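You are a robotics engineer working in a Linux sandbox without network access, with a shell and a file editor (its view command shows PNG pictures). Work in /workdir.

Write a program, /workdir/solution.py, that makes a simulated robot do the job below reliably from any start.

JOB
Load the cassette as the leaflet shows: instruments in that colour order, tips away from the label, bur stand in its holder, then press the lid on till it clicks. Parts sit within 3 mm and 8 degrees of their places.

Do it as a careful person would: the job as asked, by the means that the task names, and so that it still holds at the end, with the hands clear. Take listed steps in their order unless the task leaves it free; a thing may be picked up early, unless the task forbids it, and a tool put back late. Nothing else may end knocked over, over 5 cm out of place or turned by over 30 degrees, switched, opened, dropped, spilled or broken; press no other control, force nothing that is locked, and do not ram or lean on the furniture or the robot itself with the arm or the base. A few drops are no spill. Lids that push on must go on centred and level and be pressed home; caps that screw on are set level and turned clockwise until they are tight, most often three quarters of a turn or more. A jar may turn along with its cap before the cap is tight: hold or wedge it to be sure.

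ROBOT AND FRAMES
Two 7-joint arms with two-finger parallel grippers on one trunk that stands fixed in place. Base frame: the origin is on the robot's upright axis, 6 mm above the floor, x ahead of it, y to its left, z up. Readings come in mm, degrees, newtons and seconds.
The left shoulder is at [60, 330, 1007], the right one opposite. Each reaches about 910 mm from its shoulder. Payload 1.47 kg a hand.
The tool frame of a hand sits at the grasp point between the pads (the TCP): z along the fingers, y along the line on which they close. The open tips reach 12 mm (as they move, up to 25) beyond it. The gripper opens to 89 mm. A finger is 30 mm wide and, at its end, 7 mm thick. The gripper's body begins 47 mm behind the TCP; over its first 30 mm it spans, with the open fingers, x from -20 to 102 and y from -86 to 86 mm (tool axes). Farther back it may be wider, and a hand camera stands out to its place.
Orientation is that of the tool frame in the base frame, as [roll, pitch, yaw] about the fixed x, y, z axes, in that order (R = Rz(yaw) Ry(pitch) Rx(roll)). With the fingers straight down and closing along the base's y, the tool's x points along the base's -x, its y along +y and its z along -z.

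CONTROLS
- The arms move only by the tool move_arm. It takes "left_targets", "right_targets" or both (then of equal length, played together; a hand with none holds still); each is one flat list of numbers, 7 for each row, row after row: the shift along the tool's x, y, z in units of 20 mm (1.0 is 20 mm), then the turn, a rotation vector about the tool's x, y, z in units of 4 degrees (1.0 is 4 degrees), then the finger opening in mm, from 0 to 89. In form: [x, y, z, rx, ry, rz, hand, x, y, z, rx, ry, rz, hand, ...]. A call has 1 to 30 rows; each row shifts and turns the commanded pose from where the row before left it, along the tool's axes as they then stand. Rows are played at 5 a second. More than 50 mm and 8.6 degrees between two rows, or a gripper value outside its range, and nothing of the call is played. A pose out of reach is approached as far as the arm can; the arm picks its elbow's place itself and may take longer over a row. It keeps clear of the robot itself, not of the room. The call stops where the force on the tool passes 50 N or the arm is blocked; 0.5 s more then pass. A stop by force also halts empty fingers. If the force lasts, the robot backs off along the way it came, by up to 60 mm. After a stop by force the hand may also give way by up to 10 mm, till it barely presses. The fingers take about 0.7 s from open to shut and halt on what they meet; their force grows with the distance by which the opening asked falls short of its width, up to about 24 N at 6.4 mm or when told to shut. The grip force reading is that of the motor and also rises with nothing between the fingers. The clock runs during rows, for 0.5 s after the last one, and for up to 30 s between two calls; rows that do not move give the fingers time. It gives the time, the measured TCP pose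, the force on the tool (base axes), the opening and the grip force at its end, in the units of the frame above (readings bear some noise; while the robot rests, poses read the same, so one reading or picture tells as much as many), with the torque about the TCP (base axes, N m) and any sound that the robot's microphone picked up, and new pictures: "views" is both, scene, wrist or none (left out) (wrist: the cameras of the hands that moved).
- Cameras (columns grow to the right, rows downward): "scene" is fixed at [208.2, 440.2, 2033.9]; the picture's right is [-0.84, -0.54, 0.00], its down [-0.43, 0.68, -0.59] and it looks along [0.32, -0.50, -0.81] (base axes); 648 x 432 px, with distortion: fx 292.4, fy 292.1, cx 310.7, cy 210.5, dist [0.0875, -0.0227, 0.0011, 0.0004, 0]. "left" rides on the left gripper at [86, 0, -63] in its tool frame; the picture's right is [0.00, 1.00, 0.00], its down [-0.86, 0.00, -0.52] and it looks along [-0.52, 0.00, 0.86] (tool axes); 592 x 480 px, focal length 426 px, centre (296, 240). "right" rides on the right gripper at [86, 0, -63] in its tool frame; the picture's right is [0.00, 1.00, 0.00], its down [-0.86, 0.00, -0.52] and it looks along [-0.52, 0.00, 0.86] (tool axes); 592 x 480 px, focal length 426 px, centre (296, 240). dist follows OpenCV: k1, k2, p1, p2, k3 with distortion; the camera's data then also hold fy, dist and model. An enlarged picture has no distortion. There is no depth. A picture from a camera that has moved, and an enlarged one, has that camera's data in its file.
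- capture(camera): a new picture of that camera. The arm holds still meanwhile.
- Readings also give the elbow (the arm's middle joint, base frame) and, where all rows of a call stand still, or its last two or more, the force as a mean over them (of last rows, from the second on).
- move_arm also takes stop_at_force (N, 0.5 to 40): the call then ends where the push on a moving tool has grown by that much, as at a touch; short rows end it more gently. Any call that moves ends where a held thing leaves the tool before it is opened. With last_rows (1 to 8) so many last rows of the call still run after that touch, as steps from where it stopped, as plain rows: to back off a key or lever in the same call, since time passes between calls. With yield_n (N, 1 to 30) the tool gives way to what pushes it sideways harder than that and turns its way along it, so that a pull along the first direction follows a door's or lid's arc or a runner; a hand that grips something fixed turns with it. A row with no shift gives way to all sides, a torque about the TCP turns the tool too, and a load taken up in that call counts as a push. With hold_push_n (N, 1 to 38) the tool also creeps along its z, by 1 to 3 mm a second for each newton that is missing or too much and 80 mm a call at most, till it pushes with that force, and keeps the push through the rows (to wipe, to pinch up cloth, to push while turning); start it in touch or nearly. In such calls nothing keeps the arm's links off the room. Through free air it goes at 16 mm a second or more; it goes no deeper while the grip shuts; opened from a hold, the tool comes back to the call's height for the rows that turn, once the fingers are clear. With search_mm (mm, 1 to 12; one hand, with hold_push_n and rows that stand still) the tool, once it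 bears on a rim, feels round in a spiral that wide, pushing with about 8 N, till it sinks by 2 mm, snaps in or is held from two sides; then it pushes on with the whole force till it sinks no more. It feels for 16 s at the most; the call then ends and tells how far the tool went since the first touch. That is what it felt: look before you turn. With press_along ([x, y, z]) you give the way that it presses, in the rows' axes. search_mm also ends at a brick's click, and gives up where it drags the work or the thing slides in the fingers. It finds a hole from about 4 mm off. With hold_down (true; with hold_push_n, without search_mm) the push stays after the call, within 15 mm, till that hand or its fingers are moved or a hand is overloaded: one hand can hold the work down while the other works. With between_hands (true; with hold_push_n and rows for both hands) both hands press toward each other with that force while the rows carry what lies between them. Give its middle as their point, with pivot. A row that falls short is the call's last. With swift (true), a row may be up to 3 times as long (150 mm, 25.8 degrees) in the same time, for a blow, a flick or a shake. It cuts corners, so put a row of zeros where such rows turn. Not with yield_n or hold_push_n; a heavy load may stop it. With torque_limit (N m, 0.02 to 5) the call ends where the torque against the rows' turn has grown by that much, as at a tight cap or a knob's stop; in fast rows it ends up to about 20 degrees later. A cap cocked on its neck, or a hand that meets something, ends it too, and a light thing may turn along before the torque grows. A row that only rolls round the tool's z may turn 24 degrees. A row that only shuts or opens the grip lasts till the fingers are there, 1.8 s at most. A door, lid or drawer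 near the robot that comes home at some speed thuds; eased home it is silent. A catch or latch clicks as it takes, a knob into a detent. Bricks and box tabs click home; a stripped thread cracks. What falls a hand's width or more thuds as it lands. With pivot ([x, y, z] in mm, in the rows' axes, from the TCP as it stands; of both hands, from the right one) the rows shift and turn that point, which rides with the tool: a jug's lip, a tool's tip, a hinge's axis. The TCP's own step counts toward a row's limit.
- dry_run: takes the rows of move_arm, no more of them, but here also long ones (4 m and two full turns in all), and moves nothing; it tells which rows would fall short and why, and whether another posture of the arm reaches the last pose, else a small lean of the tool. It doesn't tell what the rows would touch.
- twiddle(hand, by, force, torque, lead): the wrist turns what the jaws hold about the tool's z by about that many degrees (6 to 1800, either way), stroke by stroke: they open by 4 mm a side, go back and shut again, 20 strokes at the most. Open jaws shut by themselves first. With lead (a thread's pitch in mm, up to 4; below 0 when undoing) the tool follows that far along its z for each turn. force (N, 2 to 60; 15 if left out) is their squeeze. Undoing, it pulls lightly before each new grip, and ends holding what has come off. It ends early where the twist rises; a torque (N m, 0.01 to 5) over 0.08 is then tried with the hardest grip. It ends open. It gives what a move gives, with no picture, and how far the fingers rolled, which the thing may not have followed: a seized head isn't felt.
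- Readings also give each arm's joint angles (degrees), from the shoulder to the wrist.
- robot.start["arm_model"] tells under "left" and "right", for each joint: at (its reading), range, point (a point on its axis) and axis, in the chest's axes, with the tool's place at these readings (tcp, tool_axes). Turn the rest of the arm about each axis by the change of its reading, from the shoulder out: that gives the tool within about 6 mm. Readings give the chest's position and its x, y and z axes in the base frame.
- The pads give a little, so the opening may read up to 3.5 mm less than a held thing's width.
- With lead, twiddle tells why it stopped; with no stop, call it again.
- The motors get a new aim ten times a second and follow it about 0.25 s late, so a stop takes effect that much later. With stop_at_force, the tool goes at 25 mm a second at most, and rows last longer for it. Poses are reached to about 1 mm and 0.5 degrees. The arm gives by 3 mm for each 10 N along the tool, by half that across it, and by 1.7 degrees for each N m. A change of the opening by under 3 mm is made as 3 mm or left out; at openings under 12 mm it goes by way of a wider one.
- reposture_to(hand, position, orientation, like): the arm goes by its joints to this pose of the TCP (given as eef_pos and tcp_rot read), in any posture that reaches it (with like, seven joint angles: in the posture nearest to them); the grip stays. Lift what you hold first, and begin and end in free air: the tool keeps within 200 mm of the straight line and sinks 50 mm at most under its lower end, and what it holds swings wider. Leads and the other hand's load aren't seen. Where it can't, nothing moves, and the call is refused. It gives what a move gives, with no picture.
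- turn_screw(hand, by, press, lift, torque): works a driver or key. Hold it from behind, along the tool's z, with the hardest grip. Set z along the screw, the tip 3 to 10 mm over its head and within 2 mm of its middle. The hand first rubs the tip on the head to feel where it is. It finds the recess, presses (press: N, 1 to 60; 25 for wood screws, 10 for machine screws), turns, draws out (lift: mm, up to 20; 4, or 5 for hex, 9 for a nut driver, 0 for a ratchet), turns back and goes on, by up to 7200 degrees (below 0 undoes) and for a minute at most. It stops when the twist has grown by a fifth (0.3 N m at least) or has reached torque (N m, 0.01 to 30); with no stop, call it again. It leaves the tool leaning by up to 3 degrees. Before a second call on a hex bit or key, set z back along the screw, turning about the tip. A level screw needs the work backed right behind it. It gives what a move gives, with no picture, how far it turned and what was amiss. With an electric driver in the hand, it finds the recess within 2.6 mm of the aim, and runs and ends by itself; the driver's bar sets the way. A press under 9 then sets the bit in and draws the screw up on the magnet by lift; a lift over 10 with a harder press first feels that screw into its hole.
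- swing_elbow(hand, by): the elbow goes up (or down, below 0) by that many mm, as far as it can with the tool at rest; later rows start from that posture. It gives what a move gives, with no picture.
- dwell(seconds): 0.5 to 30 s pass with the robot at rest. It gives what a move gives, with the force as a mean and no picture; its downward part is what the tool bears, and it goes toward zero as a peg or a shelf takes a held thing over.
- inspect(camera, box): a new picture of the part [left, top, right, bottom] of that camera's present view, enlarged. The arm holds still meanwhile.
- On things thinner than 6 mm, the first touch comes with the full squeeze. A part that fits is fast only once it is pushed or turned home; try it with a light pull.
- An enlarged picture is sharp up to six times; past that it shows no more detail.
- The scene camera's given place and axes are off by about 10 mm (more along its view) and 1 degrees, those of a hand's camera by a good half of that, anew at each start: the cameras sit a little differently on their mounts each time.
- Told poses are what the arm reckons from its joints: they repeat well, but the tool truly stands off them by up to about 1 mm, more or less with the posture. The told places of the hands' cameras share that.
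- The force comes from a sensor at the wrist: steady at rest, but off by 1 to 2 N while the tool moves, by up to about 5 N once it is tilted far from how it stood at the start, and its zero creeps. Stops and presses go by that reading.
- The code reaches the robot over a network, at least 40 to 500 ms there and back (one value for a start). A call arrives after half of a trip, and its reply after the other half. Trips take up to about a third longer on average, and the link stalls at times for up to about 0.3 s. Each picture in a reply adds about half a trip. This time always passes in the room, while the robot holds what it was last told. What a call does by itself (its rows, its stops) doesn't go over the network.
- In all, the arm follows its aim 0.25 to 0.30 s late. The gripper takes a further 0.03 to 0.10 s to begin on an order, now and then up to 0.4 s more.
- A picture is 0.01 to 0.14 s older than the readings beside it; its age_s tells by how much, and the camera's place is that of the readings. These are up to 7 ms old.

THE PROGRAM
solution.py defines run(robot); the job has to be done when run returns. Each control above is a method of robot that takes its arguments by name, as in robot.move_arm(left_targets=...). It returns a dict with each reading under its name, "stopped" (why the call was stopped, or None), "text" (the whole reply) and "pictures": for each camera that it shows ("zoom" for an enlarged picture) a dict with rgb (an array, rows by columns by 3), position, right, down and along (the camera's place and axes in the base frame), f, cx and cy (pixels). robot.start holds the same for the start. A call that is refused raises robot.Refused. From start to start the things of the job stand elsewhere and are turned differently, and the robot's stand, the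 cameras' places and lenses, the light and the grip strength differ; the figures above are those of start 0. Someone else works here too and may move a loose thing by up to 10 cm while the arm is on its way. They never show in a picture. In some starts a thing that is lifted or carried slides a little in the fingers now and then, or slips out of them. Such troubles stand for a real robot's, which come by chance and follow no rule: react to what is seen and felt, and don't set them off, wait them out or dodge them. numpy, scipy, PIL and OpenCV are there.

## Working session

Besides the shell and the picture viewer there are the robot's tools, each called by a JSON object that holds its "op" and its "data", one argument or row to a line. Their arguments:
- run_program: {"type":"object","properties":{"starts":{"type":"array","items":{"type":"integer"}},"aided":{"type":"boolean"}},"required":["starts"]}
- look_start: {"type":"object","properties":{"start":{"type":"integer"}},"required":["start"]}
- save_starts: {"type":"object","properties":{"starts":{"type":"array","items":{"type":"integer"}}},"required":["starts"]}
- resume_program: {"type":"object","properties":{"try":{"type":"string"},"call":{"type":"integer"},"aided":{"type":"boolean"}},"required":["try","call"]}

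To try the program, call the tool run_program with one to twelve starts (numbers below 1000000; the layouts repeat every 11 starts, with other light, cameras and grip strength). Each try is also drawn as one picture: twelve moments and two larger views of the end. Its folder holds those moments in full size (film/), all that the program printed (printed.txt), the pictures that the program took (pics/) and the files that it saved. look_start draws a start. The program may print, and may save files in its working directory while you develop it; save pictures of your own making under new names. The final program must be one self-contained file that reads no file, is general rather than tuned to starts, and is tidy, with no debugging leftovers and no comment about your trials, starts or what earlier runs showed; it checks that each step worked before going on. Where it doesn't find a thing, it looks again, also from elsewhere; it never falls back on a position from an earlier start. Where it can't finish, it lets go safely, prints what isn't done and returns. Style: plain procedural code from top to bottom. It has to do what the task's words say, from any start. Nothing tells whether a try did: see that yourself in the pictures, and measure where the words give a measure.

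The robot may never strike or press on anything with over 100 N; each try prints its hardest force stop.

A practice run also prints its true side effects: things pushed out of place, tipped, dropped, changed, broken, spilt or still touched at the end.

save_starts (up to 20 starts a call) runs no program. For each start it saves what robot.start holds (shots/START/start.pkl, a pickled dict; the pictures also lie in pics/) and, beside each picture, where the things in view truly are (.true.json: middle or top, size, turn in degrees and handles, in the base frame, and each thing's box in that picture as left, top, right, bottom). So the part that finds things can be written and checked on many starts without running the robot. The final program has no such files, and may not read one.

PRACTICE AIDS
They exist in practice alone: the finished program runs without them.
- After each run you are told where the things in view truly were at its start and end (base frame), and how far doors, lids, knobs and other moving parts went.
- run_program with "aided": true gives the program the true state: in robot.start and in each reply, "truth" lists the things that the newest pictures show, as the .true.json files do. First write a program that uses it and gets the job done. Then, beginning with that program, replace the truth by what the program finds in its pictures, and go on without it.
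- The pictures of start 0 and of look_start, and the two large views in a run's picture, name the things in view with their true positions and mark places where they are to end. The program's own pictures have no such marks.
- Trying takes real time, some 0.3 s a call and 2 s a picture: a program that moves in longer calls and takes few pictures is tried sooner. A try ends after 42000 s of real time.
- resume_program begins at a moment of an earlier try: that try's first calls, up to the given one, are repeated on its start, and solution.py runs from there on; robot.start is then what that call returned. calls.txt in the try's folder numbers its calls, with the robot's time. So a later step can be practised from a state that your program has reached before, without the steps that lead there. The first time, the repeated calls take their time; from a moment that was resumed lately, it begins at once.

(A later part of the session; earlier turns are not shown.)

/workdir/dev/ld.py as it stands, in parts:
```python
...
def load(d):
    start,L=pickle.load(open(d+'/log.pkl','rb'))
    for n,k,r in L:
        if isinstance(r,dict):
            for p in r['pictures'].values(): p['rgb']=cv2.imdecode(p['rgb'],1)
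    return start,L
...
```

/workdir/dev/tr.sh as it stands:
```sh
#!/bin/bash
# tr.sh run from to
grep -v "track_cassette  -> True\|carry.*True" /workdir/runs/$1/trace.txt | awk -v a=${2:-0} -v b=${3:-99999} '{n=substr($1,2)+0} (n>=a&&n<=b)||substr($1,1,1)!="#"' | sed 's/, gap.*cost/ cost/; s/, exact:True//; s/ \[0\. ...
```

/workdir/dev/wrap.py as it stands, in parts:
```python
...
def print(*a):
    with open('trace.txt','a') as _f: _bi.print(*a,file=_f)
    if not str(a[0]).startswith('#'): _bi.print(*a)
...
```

```bash
cd /workdir/dev; ./tr.sh 015_start8 520 590 | grep -v " mis \| F$" | cut -c1-130 | head -40; python3 - <<'E'
import json,glob
f=sorted(glob.glob('/workdir/shots/0/pics/*scene*.true.json'))[0]
j=json.load(open(f));print(str(j)[:900])
E
```

```text
#520  lower black right -> True 
#526 examine black right -> True <611.6 -222.0 752.1 -0.0 -0.3 -4.8>
#526 plan black -> (right, {pose:<2.0 -52.4 23.3 -174.0 -5.0 -90.0>, width:12 cost:9.56}, <746.8 -15.2 751.2 0.0 0.0 -25.9>) 
#531 pick_up black right -> <2.1 -52.5 23.6 -174.0 -5.0 -90.0> 
#535  lower black right -> True 
#541 examine black right -> True <728.5 -53.3 752.1 0.0 1.0 153.6>
#541 plan black -> (right, {pose:<-5.5 16.3 20.7 -162.0 -15.0 90.0>, width:12 cost:5.14}, <608.3 -264.9 753.1 0.0 0.0 174.9>)  [6.
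#546 pick_up black right -> <-5.2 15.6 19.6 -162.0 -15.0 90.0> 
#550  lower black right -> True 
#556 examine black right -> True <610.7 -222.6 753.1 -0.0 -0.0 -4.8>
#556 plan black -> (right, {pose:<2.0 -52.4 23.3 -174.0 -5.0 -90.0>, width:12 cost:9.56}, <746.9 -15.6 751.0 0.0 0.0 -25.9>) 
#561 pick_up black right -> <2.0 -52.6 23.4 -174.3 -5.0 -90.0> 
#565  lower black right -> True 
#571 examine black right -> True <728.6 -53.4 751.4 0.0 0.7 153.9>
#571 plan black -> (right, {pose:<-5.5 16.3 20.7 -162.0 -15.0 90.0>, width:12 cost:5.14}, <608.3 -264.9 753.1 0.0 0.0 174.9>)  [5.
#576 pick_up black right -> <-5.4 16.9 20.2 -162.1 -15.0 90.0> 
#580  lower black right -> True 
#586 examine black right -> True <610.4 -222.6 753.3 0.0 0.1 -4.7>
#586 plan black -> (right, {pose:<2.0 -52.4 23.3 -174.0 -5.0 -90.0>, width:12 cost:9.56}, <747.0 -15.1 751.1 0.0 0.0 -25.9>) 
Stopped: the black instrument does not come to sit in its place. Not done: loading the instruments, loading the bur stand, closing
END t 1391.1 calls 663 cpu 140
{'time_s': 0.0, 'things': [{'name': 'open instrument cassette', 'centre': [686.0, 114.0, 751.0], 'size': [270.0, 190.0, 34.0], 'yaw': 8.0, 'tilt': 0, 'foot_top_z': [734.0, 768.0], 'box': [226, 250, 284, 311]}, {'name': 'blue mouth mirror', 'centre': [707.0, -199.0, 754.0], 'size': [20.0, 14.0, 167.0], 'yaw': -178.0, 'tilt': 90, 'foot_top_z': [747.0, 760.0], 'box': [289, 217, 307, 240]}, {'name': 'yellow dental probe', 'centre': [614.0, -203.0, 754.0], 'size': [12.0, 13.0, 167.0], 'yaw': 2.0, 'tilt': 90, 'foot_top_z': [747.0, 760.0], 'box': [304, 224, 322, 249]}, {'name': 'green gum probe', 'centre': [769.0, -197.0, 754.0], 'size': [12.0, 13.0, 167.0], 'yaw': -178.0, 'tilt': 90, 'foot_top_z': [747.0, 760.0], 'box': [278, 212, 297, 236]}, {'name': 'orange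 spoon excavator', 'centre': [552.0, -205.0, 754.0], 'size': [12.0, 12.0, 165.0], 'yaw': -178.0, 'tilt': 90, 'foot_top_z': [748.0, 760.0]
```

View /workdir/runs/015_start8/film.png

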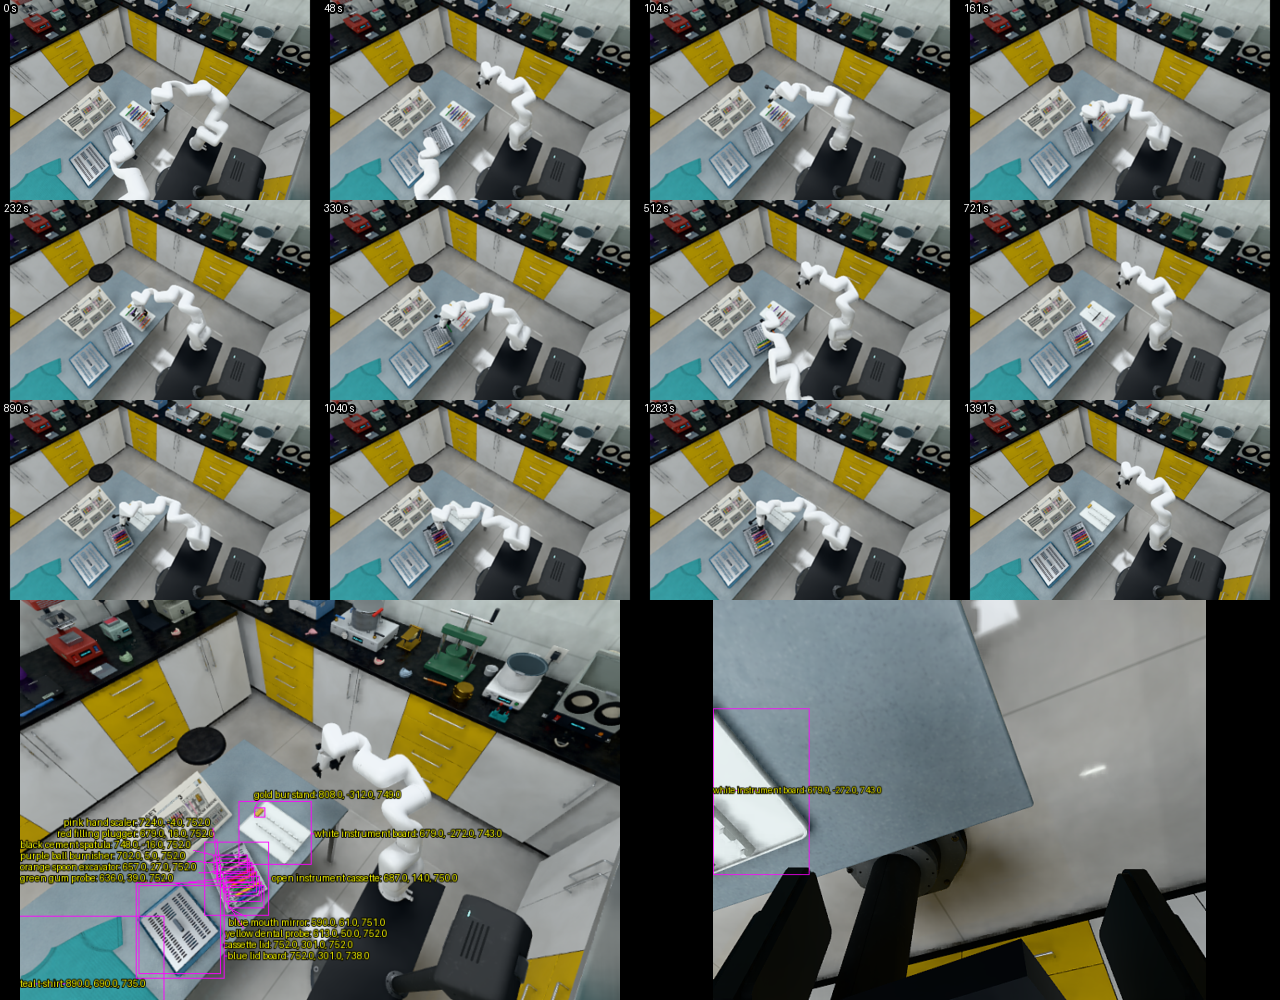

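```bash
cd /workdir/dev; wc -l parts/*.py; cat parts/00_head.py parts/10_motion.py parts/20_pictures.py
```

```text
   93 parts/00_head.py
  142 parts/10_motion.py
  125 parts/20_pictures.py
  108 parts/30_plates.py
  156 parts/40_parts.py
   49 parts/45_leaflet.py
  253 parts/50_looking.py
  228 parts/60_plan.py
  121 parts/70_handle.py
  183 parts/80_job.py
 1458 total
"""Load the instrument cassette as its leaflet shows, then press the lid on.

Lengths are in mm, angles in degrees and poses are 4 x 4 matrices in the base frame.
"""
import itertools

import cv2
import numpy as np
from numpy.linalg import inv, norm
from scipy import ndimage
from scipy.optimize import least_squares
from scipy.spatial.transform import Rotation

SIDE = {"left": 1, "right": -1}
SHOULDER = {hand: np.array([60.0, 330.0 * side, 1007.0]) for hand, side in SIDE.items()}
CAMERA_AT = np.array([86.0, 0.0, -63.0])
CAMERA_ALONG = np.array([-0.5166, 0.0, 0.8563])
OPEN = 89.0
WRIST_LIMIT = 150
UP = np.array([0.0, 0.0, 1.0])

# A finger as blocks: distance from its tip, thickness, half width.
FINGER = [(0, 7, 15), (8, 13.2, 15), (41, 23, 17), (52, 42, 20)]

# Colours as hue, its tolerance, and the least and greatest saturation.
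COLOURS = {"blue": (219, 16, 0.52, 2), "yellow": (50, 13, 0.4, 2), "green": (135, 28, 0.35, 2),
           "orange": (25, 12, 0.45, 2), "red": (0, 12, 0.6, 2), "purple": (270, 26, 0.35, 2),
           "pink": (334, 20, 0.2, 0.62), "stand": (48, 17, 0.14, 2)}
INSTRUMENTS = ["black", "blue", "green", "orange", "pink", "purple", "red", "yellow"]

# An instrument's y runs along its axis toward the tip. The handle's outline is y and radius.
HANDLE = np.array([(-84, 3.9), (-80.7, 5.9), (-33, 5.9), (-24, 5.4), (-1, 5.4), (8, 5.9),
                   (38.5, 5.9), (41, 4.0)])
STAND_SIZE = (24, 50, 16)
BURS = np.array([(x, y, 25) for x in (-6, 6) for y in (-19, -9.5, 0, 9.5, 19)])  # their tips

# The cassette's frame lies on its floor, x toward the holder and y away from the label.
# The lid's frame lies on its top plate.
FLOOR_HEIGHT = 5.0
HOLE_PITCH = 12.5
HOLE_ROWS = (-68, -45, 0, 45, 68)
WALL = ((0, 0), (134, 94), 29)  # middle, half sizes, top
HOLDER = ((104, 0), (14.5, 27.5), 7)
SLOTS = -108 + 25 * np.arange(8)
SEAT_HEIGHT = {"instrument": 13.8, "stand": 2.0, "lid": 32.0}
BOARD_SEAT_HEIGHT = 19.5  # of an instrument's axis above the table
CARRY_HEIGHT = 46  # of a load's lowest point above the table
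CARRY_STEP = 16  # mm a row

state = {}


# ---------------------------------------------------------------- geometry

def frame(rotation, position):
    pose = np.eye(4)
    pose[:3, :3], pose[:3, 3] = rotation, position
    return pose


def twist(x=0, y=0, z=0, rx=0, ry=0, rz=0):
    """The pose given by a shift and a rotation vector."""
    return frame(cv2.Rodrigues(np.radians([rx, ry, rz]))[0], [x, y, z])


def apply(pose, points):
    return np.asarray(points, float) @ pose[:3, :3].T + pose[:3, 3]


def turn_of(pose):
    return Rotation.from_matrix(pose[:3, :3]).as_rotvec(degrees=True)


def bearing(vector):
    return np.degrees(np.arctan2(vector[1], vector[0]))


def direction(angle):
    return np.array([np.cos(np.radians(angle)), np.sin(np.radians(angle))])


def wrap(angle):
    return (angle + 180) % 360 - 180


def unit(vectors):
    return vectors / (norm(vectors, axis=-1, keepdims=True) + 1e-12)


def grid(xs, ys, zs):
    return np.array(list(itertools.product(xs, ys, zs)), float)


# ---------------------------------------------------------------- moving the arms

def tool_pose(position, heading, lean=0, side_lean=0):
    """Fingers down with the camera toward heading; lean swings their tips that way too."""
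    return twist(*position, rz=heading) @ twist(rx=side_lean, ry=-lean) @ twist(rx=180)


def tool_angles(pose):
    """The heading, lean and side lean of a tool pose."""
    leaning = unit(pose[:2, 2]) * np.degrees(np.arccos(np.clip(-pose[2, 2], -1, 1)))
    heading = bearing((twist(rx=-leaning[1], ry=leaning[0]) @ pose)[:, 0])
    return heading, leaning @ direction(heading), leaning @ direction(heading + 90)


def fingertip(gap):
    """How far the fingertips reach beyond the TCP."""
    return np.interp(gap, [0, 12, 24, 30, 50, 60, 89], [24.2, 25, 25, 24.7, 22.6, 20.9, 12.1])


def wrist_offset(hand, poses):
    return poses[..., :3, 3] - 247 * poses[..., :3, 2] - SHOULDER[hand]


def slack(hand, poses):
    """How much farther the arm could stretch than these tool poses ask."""
    offset = wrist_offset(hand, poses)
    along = (offset * poses[..., :3, 2]).sum(-1)
    across = np.sqrt(np.maximum((offset ** 2).sum(-1) - along ** 2, 0))
    return 648.8 - np.hypot(along, across - 76)


def wrist_angle(hand, poses):
    """About how far the last joint stands from its middle at these tool poses."""
    forearm = unit(wrist_offset(hand, poses)) - 0.45 * UP
    return np.degrees(np.arctan2((forearm * poses[..., :3, 1]).sum(-1),
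                                 (forearm * poses[..., :3, 0]).sum(-1)))


def within_reach(hand, pose, spare=6):
    """The pose, drawn toward the shoulder as far as the arm needs."""
    inward = unit(SHOULDER[hand][:2] - pose[:2, 3])
    for _ in range(4):
        pose = twist(*(inward * max(0, spare - slack(hand, pose)))) @ pose
    return pose


def call(control, **arguments):
    reply = getattr(state["robot"], control)(**arguments)
    state["reading"].update(reply)
    state["clicked"] |= any(word in str(reply.get("heard")) for word in ("click", "snap"))
    return reply


def reading(hand, name):
    return np.array(state["reading"][f"{hand}_{name}"], float)


def tool(hand):
    rotation = Rotation.from_euler("xyz", reading(hand, "tcp_rot"), degrees=True)
    return frame(rotation.as_matrix(), reading(hand, "eef_pos"))


def is_at(hand, pose):
    error = inv(pose) @ tool(hand)
    return norm(error[:3, 3]) < 3.5 and norm(turn_of(error)) < 2


def waypoints(hand, start, goal, step):
    """A direct path on which a load stays level and turns the way round that the wrist allows."""
    ends = []
    for pose in (start, goal):
        heading, *leans = tool_angles(pose)
        expected = bearing(wrist_offset(hand, pose)) + wrist_angle(hand, pose)
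        ends.append(np.r_[pose[:3, 3], expected + wrap(heading - expected), leans])
    change = ends[1] - ends[0]
    count = int(max(norm(change[:3]) / step, norm(change[3:]) / min(6.0, step))) + 1
    between = np.linspace(*ends, count + 1)[1:-1]
    return [within_reach(hand, tool_pose(v[:3], *v[3:]), 1) for v in between] + [goal]


def move(hand, *legs, gap=None, **options):
    """Follow legs given as (pose, mm a row). Returns the last reply."""
    if gap is not None:
        state["gap"][hand] = float(gap)
    path = [state["aim"][hand]]
    for pose, step in legs:
        path += waypoints(hand, path[-1], pose, step)
    steps = [inv(a) @ b for a, b in zip(path, path[1:])]
    rows = np.array([[*s[:3, 3] / 20, *turn_of(s) / 4, state["gap"][hand]] for s in steps])
    for first in range(0, len(rows), 30):
        targets = {f"{hand}_targets": rows[first:first + 30].ravel().tolist()}
        reply = call("move_arm", **targets, **options)
        if reply["stopped"]:
            break
    # Rows are relative and their sum drifts, so the aim is drawn toward the measured pose.
    error = inv(tool(hand)) @ path[-1]
    trust = 0.4 if is_at(hand, path[-1]) and not reply["stopped"] else 0
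    state["aim"][hand] = tool(hand) @ twist(*trust * np.r_[error[:3, 3], turn_of(error)])
    return reply


def set_gap(hand, gap, rows=3):
    return move(hand, *[(state["aim"][hand], 1)] * rows, gap=gap)


def parking_pose(hand):
    return tool_pose([560, 580 * SIDE[hand], 980], 30 * SIDE[hand])


def unfold(hand):
    """Go to the parking pose by the joints, into the posture with the elbow up."""
    pose = parking_pose(hand)
    angles = Rotation.from_matrix(pose[:3, :3]).as_euler("xyz", degrees=True)
    try:
        call("reposture_to", hand=hand, position=pose[:3, 3].tolist(),
             orientation=angles.tolist(), like=[-30, 30, 0, 80, 0, 70, 0])
    except state["robot"].Refused:
        move(hand, (pose, 40))
    state["aim"][hand] = pose if is_at(hand, pose) else tool(hand)


def park(hand):
    if not is_at(hand, parking_pose(hand)):
        here = state["aim"][hand]
        raised = within_reach(hand, twist(z=max(0, 950 - here[2, 3])) @ here)
        move(hand, (raised, 40), (parking_pose(hand), 40))
    if not is_at(hand, parking_pose(hand)):
        unfold(hand)
    if norm(tool(hand)[:3, 3] - parking_pose(hand)[:3, 3]) > 60:
        raise RuntimeError(f"the {hand} arm cannot be moved out of the way")


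def travel(hand, pose, gap=None, step=40):
    """Move through free air, with the other arm out of the way. Tells whether it arrived."""
    park("left" if hand == "right" else "right")
    for _ in range(2):
        reply = move(hand, (pose, step), (pose, step), gap=gap)
        if reply["stopped"] or is_at(hand, pose):
            break
    return is_at(hand, pose)


# ---------------------------------------------------------------- pictures

def prepare(shot, hand):
    """Add a balanced copy, the camera's told pose and the fingers' state to a camera's shot."""
    rgb = cv2.GaussianBlur(shot["rgb"].astype(np.float32), (0, 0), 0.8)
    pixels = rgb[::4, ::4].reshape(-1, 3)
    greys = pixels[(pixels.min(1) > 0.7 * pixels.max(1)) & (pixels.max(1) < 250)]
    if len(greys) > 100:
        white = greys[greys.sum(1) >= np.percentile(greys.sum(1), 90)].mean(0)
        rgb *= white.mean() / white
    axes = Rotation.from_matrix(np.c_[shot["right"], shot["down"], shot["along"]]).as_matrix()
    return dict(shot, hand=hand, balanced=rgb, told=frame(axes, shot["position"]),
                grey=rgb @ np.float32([0.6, 0.4, 0]), maps={},
                tool=tool(hand), gap=float(reading(hand, "finger_gap")))


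def look(hand):
    return prepare(call("capture", camera=hand)["pictures"][hand], hand)


def camera(picture):
    return picture["told"] @ state["mount"][picture["hand"]]


def project(picture, pose, points):
    """The pixels at which points given in the frame pose are seen."""
    seen = apply(inv(camera(picture)) @ pose, points)
    centre = [picture["cx"] - 0.5, picture["cy"] - 0.5]
    return seen[..., :2] / np.maximum(seen[..., 2:], 1) * picture["f"] + centre


def sample(image, pixels, outside=np.nan):
    return ndimage.map_coordinates(image, [pixels[..., 1], pixels[..., 0]], order=1, cval=outside)


def cover(picture, mask, pose, corners):
    """Clear the part of the mask that a convex body hides."""
    pixels = np.clip(project(picture, pose, corners), -5000, 5000).round().astype(np.int32)
    cv2.fillConvexPoly(mask, cv2.convexHull(pixels), 0)


def unhidden(picture):
    """1 where the fingers leave the view free, else 0."""
    mask = np.ones(picture["grey"].shape, np.float32)
    inner, tip = picture["gap"] / 2, fingertip(picture["gap"])
    for (back, thick, half), side in itertools.product(FINGER, (-1, 1)):
        ys = [side * (inner - 1), side * (inner + thick + 4)]
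        cover(picture, mask, picture["tool"], grid([-half - 2, half + 2], ys, [tip - back + 2, -40]))
    return mask


def ramp(values, middle, width):
    return np.clip((values - middle) / width + 0.5, 0, 1)


def black_map(picture):
    """How well each pixel matches black: dark against its surroundings, and without a tint."""
    red, green, blue = cv2.split(picture["balanced"])
    value = np.maximum(red, green)
    around = cv2.morphologyEx(value, cv2.MORPH_CLOSE, np.ones((101, 101), np.uint8))
    tint = np.maximum(abs(green - red), 0.35 * abs(blue - green)) / (value + 14)
    return (ramp(np.log((around + 10) / (value + 10)), 0.9, 1.0) * ramp(value, 80, -50)
            * ramp(tint, 0.15, -0.1))


def colour_map(picture, name):
    """How well each pixel matches a part's colour, from 0 to 1."""
    if name not in picture["maps"]:
        picture["maps"][name] = black_map(picture) if name == "black" else hue_map(picture, name)
    return picture["maps"][name].copy()


def hue_map(picture, name):
    """How well each pixel matches a coloured part, with highlights filled in."""
    hue, saturation, value = cv2.split(cv2.cvtColor(picture["balanced"], cv2.COLOR_RGB2HSV))
    chroma = saturation * value
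    saturation = chroma / (value + 8)
    middle, tolerance, least, most = COLOURS[name]
    match = (ramp(abs(wrap(hue - middle)), tolerance, -8) * ramp(chroma, 16, 12)
             * ramp(saturation, least, 0.14) * ramp(saturation, most, -0.14))
    # Light that a part throws on its surroundings has its hue, but far less of it.
    strongest = cv2.dilate(match * chroma, np.ones((25, 25), np.uint8))
    match *= ramp(chroma / (strongest + 1) + ramp(value, 200, 80) * 0.2, 0.35, 0.3)
    size = 9 if name == "stand" else 5
    return cv2.morphologyEx(match, cv2.MORPH_CLOSE, np.ones((size, size), np.uint8))


def search(picture, image, template, height, yaws):
    """The score and pose at which a template of 2 mm cells best matches a level plane."""
    eye = camera(picture)
    distance = (eye[2, 3] - height) / max(-eye[2, 2], 0.5)
    cells = int(0.45 * distance)
    plane = twist(*(eye[:2, 3] + eye[:2, 2] * distance - 2 * cells), height)
    ys, xs = np.indices((2 * cells, 2 * cells)) * 2.0
    pixels = project(picture, plane, np.dstack([xs, ys, 0 * xs])).astype(np.float32)
    flat = cv2.remap(image * unhidden(picture), pixels, None, cv2.INTER_LINEAR)
    middle = len(template) // 2
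    best = (-np.inf, plane)
    for yaw in yaws:
        turning = cv2.getRotationMatrix2D((middle, middle), -float(yaw), 1)
        kernel = cv2.warpAffine(template, turning, template.shape)
        scores = cv2.filter2D(flat, -1, kernel, borderType=cv2.BORDER_CONSTANT)
        _, score, _, (x, y) = cv2.minMaxLoc(scores)
        if score > best[0]:
            best = (score, plane @ twist(2 * x, 2 * y, rz=yaw))
    return best


def adjust(pose, prior, spread, misfit):
    """The pose with the least misfit in pixels, held to prior within spread on each axis."""
    def residuals(change):
        return np.r_[misfit(prior @ twist(*change)), 0.5 * change / spread]

    offset = inv(prior) @ pose
    start = np.r_[offset[:3, 3], turn_of(offset)]
    weights = np.ones(len(residuals(start)))
    for _ in range(8):
        errors = residuals(start)
        slopes = np.array([residuals(start + step) - errors for step in 0.01 * np.eye(6)]).T / 0.01
        scale = max(0.5, 2 * np.median(abs(errors)))
        weights[:-6] = 1 / np.sqrt(np.hypot(1, errors[:-6] / scale))
        start = start - np.linalg.lstsq(slopes * weights[:, None], errors * weights, rcond=None)[0]
    return prior @ twist(*start)
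```

```bash
cd /workdir/dev; cat parts/30_plates.py parts/40_parts.py
```

```text
# ---------------------------------------------------------------- seeing the cassette and its lid

def has_hole(name, places):
    column, middle_row = np.round(places[:, 0] / HOLE_PITCH), abs(places[:, 1]) < 1
    blank = column > 6 if name == "cassette" else abs(column) < 4
    return (abs(column) <= 9) & ~(middle_row & blank)


def hole_places(columns=9):
    return grid(HOLE_PITCH * np.arange(-columns, columns + 1), HOLE_ROWS, [0])


def holes_of(name):
    return hole_places()[has_hole(name, hole_places())]


def strongest_rise(profiles, offsets):
    """Where each profile rises most steeply, and by how much a sample."""
    slopes = np.nan_to_num(np.gradient(profiles, axis=1), nan=-1)
    top, at = slopes.max(1), offsets[slopes.argmax(1)]
    weights = np.maximum(slopes - 0.6 * top[:, None], 0) * (abs(offsets - at[:, None]) < 1) + 1e-12
    return (weights * offsets).sum(1) / weights.sum(1), top


def measure_holes(picture, pose, places, reach):
    """Which of these places of a plate show a hole, and the pixels of the holes' middles."""
    offsets = np.linspace(-reach, reach, int(reach * 10) + 1)
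    middles, found = places.copy(), np.ones(len(places), bool)
    halves = np.c_[np.full(len(places), 3.3), np.where(places[:, 1] == 0, 17.3, 8.3)]
    for axis, breadth, tolerance in ((0, 4, 1.3), (1, 0.8, 1.7)):
        along, across = np.eye(3)[axis], np.eye(3)[1 - axis]
        strip = offsets[:, None, None] * along + np.linspace(-breadth, breadth, 5)[:, None] * across
        edges = []
        for side in (-1, 1):
            rims = middles + side * halves[:, axis, None] * along
            pixels = project(picture, pose, rims[:, None, None] + strip)
            at, slope = strongest_rise(side * sample(picture["grey"], pixels).mean(2), offsets)
            found &= slope > 0.5
            edges.append(at)
        found &= abs(edges[1] - edges[0]) < tolerance
        middles[:, axis] += (edges[0] + edges[1]) / 2
    return found, project(picture, pose, middles)


def fit_plate(name, picture, prior, spread):
    """Refine a plate's pose by its holes. Returns it with the holes that agree, and their pixels."""
    places, pose = holes_of(name), prior
    for reach in (3.5, 3, 2.5, 2):
        found, pixels = measure_holes(picture, pose, places, reach)
        pose = adjust(pose, prior, spread,
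                      lambda trial: (project(picture, trial, places) - pixels)[found].ravel())
    found &= norm(project(picture, pose, places) - pixels, axis=1) < 2
    return pose, places[found], pixels[found]


def end_wall_shows(picture, pose):
    """Whether the bright top edge of a cassette's end wall is seen where this pose puts it."""
    xs, ys = WALL[1][0] + np.linspace(-3.5, 4.5, 17), np.linspace(-88, 88, 40)
    strip = sample(picture["grey"], project(picture, pose, grid(xs, ys, [WALL[2]]))).reshape(17, 40)
    ridge = strip[4:-4] - np.maximum(strip[:-8], strip[8:])
    return (np.nan_to_num(ridge) > 10).sum(1).max() >= 15


def identify_plate(picture, pose):
    """The hole pattern repeats. Lists what it may belong to, as (doubt, name, pose), best first."""
    places = hole_places(16)
    places = places[sample(unhidden(picture), project(picture, pose, places), 0) > 0.5]
    seen = measure_holes(picture, pose, places, 2)[0]
    known = state["where"].get("cassette")
    options = []
    for name, turn in (("lid", 0), ("cassette", 0), ("cassette", 180)):
        for column in range(-6, 7):
            shift = twist(column * HOLE_PITCH, rz=turn)
            expected, shifted = has_hole(name, apply(inv(shift), places)), pose @ shift
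            doubt = (seen & ~expected).sum() + 0.2 * (expected & ~seen).sum()
            if name == "cassette":
                walls = sum(end_wall_shows(picture, shifted @ twist(rz=end)) for end in (0, 180))
                turned_round = known is not None and known[:, 0] @ shifted[:, 0] < 0
                doubt += 1.5 - 3 * walls + 3 * turned_round
            options.append((doubt, name, shifted))
    return sorted(options, key=lambda option: option[0])


def detect_plate(name, picture, heights, yaws=range(0, 180, 3)):
    """Search a picture for the cassette or the lid. Returns what fit_plate does, or None."""
    template = np.zeros((604, 604), np.float32)
    for x, y, _ in holes_of(name):
        half = 14.2 if y == 0 else 5.2
        ends = [(int(302 + 2 * x), int(302 + 2 * (y + side * half))) for side in (-1, 1)]
        cv2.line(template, *ends, -1.0, 13)
    template = cv2.resize(template, (151, 151), interpolation=cv2.INTER_AREA)
    template -= cv2.GaussianBlur(template, (0, 0), 3)
    detail = picture["grey"] - cv2.GaussianBlur(picture["grey"], (0, 0), 7)
    detail /= np.sqrt(cv2.GaussianBlur(detail ** 2, (0, 0), 9)) + 5
    spread = np.array([30, 30, 30, 2, 2, 10] if name == "cassette" else [30, 30, 30, 10, 10, 10])
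    for _ in range(2):
        pose = max((search(picture, detail, template, z, yaws) for z in heights),
                   key=lambda match: match[0])[1]
        pose = fit_plate(name, picture, pose, spread)[0]
        first, second = identify_plate(picture, pose)[:2]
        if first[1] == name and second[0] - first[0] >= 1.5:
            seen = fit_plate(name, picture, first[2], spread)
            if len(seen[1]) >= 28:
                return seen
        cover(picture, detail, pose, grid([-135, 135], [-95, 95], [0]))
    return None


# ---------------------------------------------------------------- seeing instruments and bur stand

def centre_of(name):
    """The middle of the part of a thing that is looked at, in its own frame."""
    return np.array([0, -21 if name in INSTRUMENTS else 0, 8 if name == "stand" else 0], float)


def corners_of(name):
    """Points whose hull is an instrument's handle or the bur stand's block."""
    ring = np.array([direction(angle) for angle in np.arange(5, 360, 10)])
    if name != "stand":
        return np.array([(r * a, y, r * b) for y, r in HANDLE[[0, 1, -2, -1]] for a, b in ring])
    inner = np.sign(ring) * (np.array(STAND_SIZE[:2]) / 2 - 3)
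    layers = ((0, 3), (STAND_SIZE[2] - 1, 3), (STAND_SIZE[2], 2))
    return np.array([(x, y, z) for z, r in layers for x, y in inner + r * ring])


def detect_part(name, picture, height):
    """The score and rough pose of the best match for a part whose middle is at this height."""
    y, x = abs(np.indices((85, 85)) - 42) * 2
    if name == "stand":
        inside = (x <= 10) & (y <= 22)
        beside, beyond = (abs(x - 24) <= 3) & (y <= 22), (abs(y - 37) <= 3) & (x <= 10)
    else:
        inside = (x <= 4) & (y <= 60)
        beside, beyond = (abs(x - 11) <= 2) & (y <= 60), (abs(y - 74) <= 7) & (x <= 4)
    template = inside / inside.sum() - 0.7 * beside / beside.sum() - 0.4 * beyond / beyond.sum()
    colour, best = colour_map(picture, name), (0, None)
    for _ in range(3):
        score, pose = search(picture, colour, template.astype(np.float32), height, range(0, 180, 3))
        if score < best[0] + 0.05:
            break
        pose = pose @ twist(*-centre_of(name))
        cover(picture, colour, pose, corners_of(name))
        pose, share = fit_part(name, [picture], pose, np.array([20, 20, 0.3, 0.1, 0.01, 20]), (10, 6, 4))
        middle = apply(pose, centre_of(name))
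        score *= share * 0.6 ** sum(norm(middle - decoy) < 25 for decoy in state["decoys"])
        if score > best[0] and 420 < middle[0] < 1000:
            best = (score, tip_first(name, [picture], pose))
    return best


def outline(name, picture, pose):
    """Points on a part's outline as a picture sees it, and the outline's outward normals."""
    corners = corners_of(name)
    pixels = project(picture, pose, corners)
    ring = cv2.convexHull(pixels.astype(np.float32), returnPoints=False)[:, 0]
    ring = np.r_[ring, ring[0]]
    sides = np.diff(pixels[ring], axis=0)
    run = np.r_[0, np.cumsum(norm(sides, axis=1))]
    stations = np.linspace(0, run[-1], 240, endpoint=False)
    points = np.array([np.interp(stations, run, values) for values in corners[ring].T]).T
    if name != "stand":
        narrowing = np.interp(points[:, 1], *HANDLE[1:-1].T) / HANDLE[1, 1]
        points[:, ::2] *= narrowing[:, None]
        # The neck hides the far half of the handle's end.
        near = unit(apply(inv(pose), camera(picture)[:3, 3]) * [1, 0, 1])
        behind = np.minimum(points @ near, 0) * (points[:, 1] > HANDLE[-1, 0] - 0.01)
        points -= 2 * behind[:, None] * near
    along = unit(sides[np.clip(np.searchsorted(run, stations, "right") - 1, 0, len(sides) - 1)])
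    return points, np.c_[along[:, 1], -along[:, 0]]


def behind_rims(picture, points):
    """Which points the cassette's wall or its holder's rim hides from the camera."""
    to_cassette = inv(state["where"]["cassette"])
    points, eye = apply(to_cassette, points), apply(to_cassette, camera(picture)[:3, 3])
    hidden = np.zeros(len(points), bool)
    for middle, halves, top in (WALL, HOLDER):
        level = points + (eye - points) * np.maximum(top - points[:, 2:], 0) / (eye[2] - top)
        inside = [(abs(p[:, :2] - middle) < halves).all(1) for p in (points, level)]
        hidden |= inside[0] != inside[1]
    return hidden | (inside[0] & (points[:, 2] < top))


def measure_outline(name, picture, colour, free, pose, reach):
    """Outline points with their normals, the pixels where the colour ends, and which were found."""
    points, normals = outline(name, picture, pose)
    pixels = project(picture, pose, points)
    visible = sample(free, pixels + 4 * normals, 0) > 0.5
    visible &= ~behind_rims(picture, apply(pose, points))
    points, normals, pixels = points[visible], normals[visible], pixels[visible]
    offsets = np.arange(-reach - 4, reach + 4.1, 0.5)
    probes = pixels[:, None] + offsets[:, None] * normals[:, None]
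    match = sample(colour, probes)
    fall = np.nan_to_num(match[:, :-12] - match[:, 12:])[:, 2:-2]
    rgb = np.dstack([sample(channel, probes) for channel in cv2.split(picture["balanced"])])
    contrast = np.nan_to_num(norm(np.gradient(rgb, axis=1), axis=2))[:, 8:-8]
    offsets = offsets[8:-8]
    merit = np.maximum(fall, 0) * np.sqrt(contrast) * (1 - 0.3 * abs(offsets) / reach)
    rows, best = np.arange(len(merit)), merit.argmax(1)
    weights = np.maximum(contrast - 0.6 * contrast[rows, best, None], 0)
    weights = weights * (abs(offsets - offsets[best, None]) < 2.6) + 1e-12
    shift = (weights * offsets).sum(1) / weights.sum(1)
    return points, normals, pixels + shift[:, None] * normals, fall[rows, best] > 0.25


def fit_part(name, pictures, prior, spread, reaches=(24, 16, 10, 6, 4), combine=min):
    """Refine a part's pose by its outline. Returns it and the share of the outline found."""
    maps = [(picture, colour_map(picture, name), unhidden(picture)) for picture in pictures]

    def misses(trial):
        return [((project(picture, trial, points) - pixels) * normals).sum(1)[found]
                for picture, (points, normals, pixels, found) in zip(pictures, edges)]

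    pose = prior
    for reach in reaches:
        edges = [measure_outline(name, *view, pose, reach) for view in maps]
        pose = adjust(pose, prior, spread, lambda trial: np.concatenate(misses(trial)))
    shares = [np.exp(-(miss / 2) ** 2).sum() / max(len(edge[0]), 80)
              for miss, edge in zip(misses(pose), edges)]
    return pose, combine(shares)


def end_for_end(pose):
    return pose @ twist(y=HANDLE[0, 0] + HANDLE[-1, 0], rz=180)


def neck_contrast(pictures, pose):
    """How clearly an instrument's steel neck shows beyond the handle."""
    ys, widths = np.meshgrid(np.linspace(45, 62, 18), np.linspace(-1, 1, 21))
    widths = widths * np.interp(ys, [42, 57], [5.5, 2.2])
    total = 0
    for picture in pictures:
        across = unit(np.cross([0, 1, 0], apply(inv(pose), camera(picture)[:3, 3])))
        points = ys[..., None] * [0, 1, 0] + widths[..., None] * across
        rises = np.diff(np.log(sample(picture["grey"], project(picture, pose, points)) + 20), axis=0)
        total += abs(np.median(np.nan_to_num(rises), axis=1)).sum()
    return total


def burs_up(pictures, pose):
    """The bur stand's pose, turned over if the burs are not on its top."""
    options = []
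    for picture, face in itertools.product(pictures, (pose, turned_over(pose))):
        facing = unit(apply(inv(face), camera(picture)[:3, 3]) - BURS.mean(0))[2]
        patches = BURS[:, None] - 7.5 * UP + grid(*[np.linspace(-2, 2, 9)] * 2, [0])
        shades = np.log(sample(picture["balanced"].sum(2), project(picture, face, patches), 0) + 60)
        options.append((facing, np.median(np.ptp(shades, axis=1)), face is pose))
    best, _, is_top = max(options)
    contrast = max(one[1] for one in options if one[2] == is_top and one[0] > 0.7 * best)
    return pose if (contrast > 0.22) == is_top else turned_over(pose)


def turned_over(pose):
    return pose @ twist(z=STAND_SIZE[2], ry=180)


def tip_first(name, pictures, pose):
    """An instrument's pose, turned round if its neck shows at the other end."""
    turned = end_for_end(pose)
    if name in INSTRUMENTS and neck_contrast(pictures, turned) > neck_contrast(pictures, pose):
        return turned
    return pose
```

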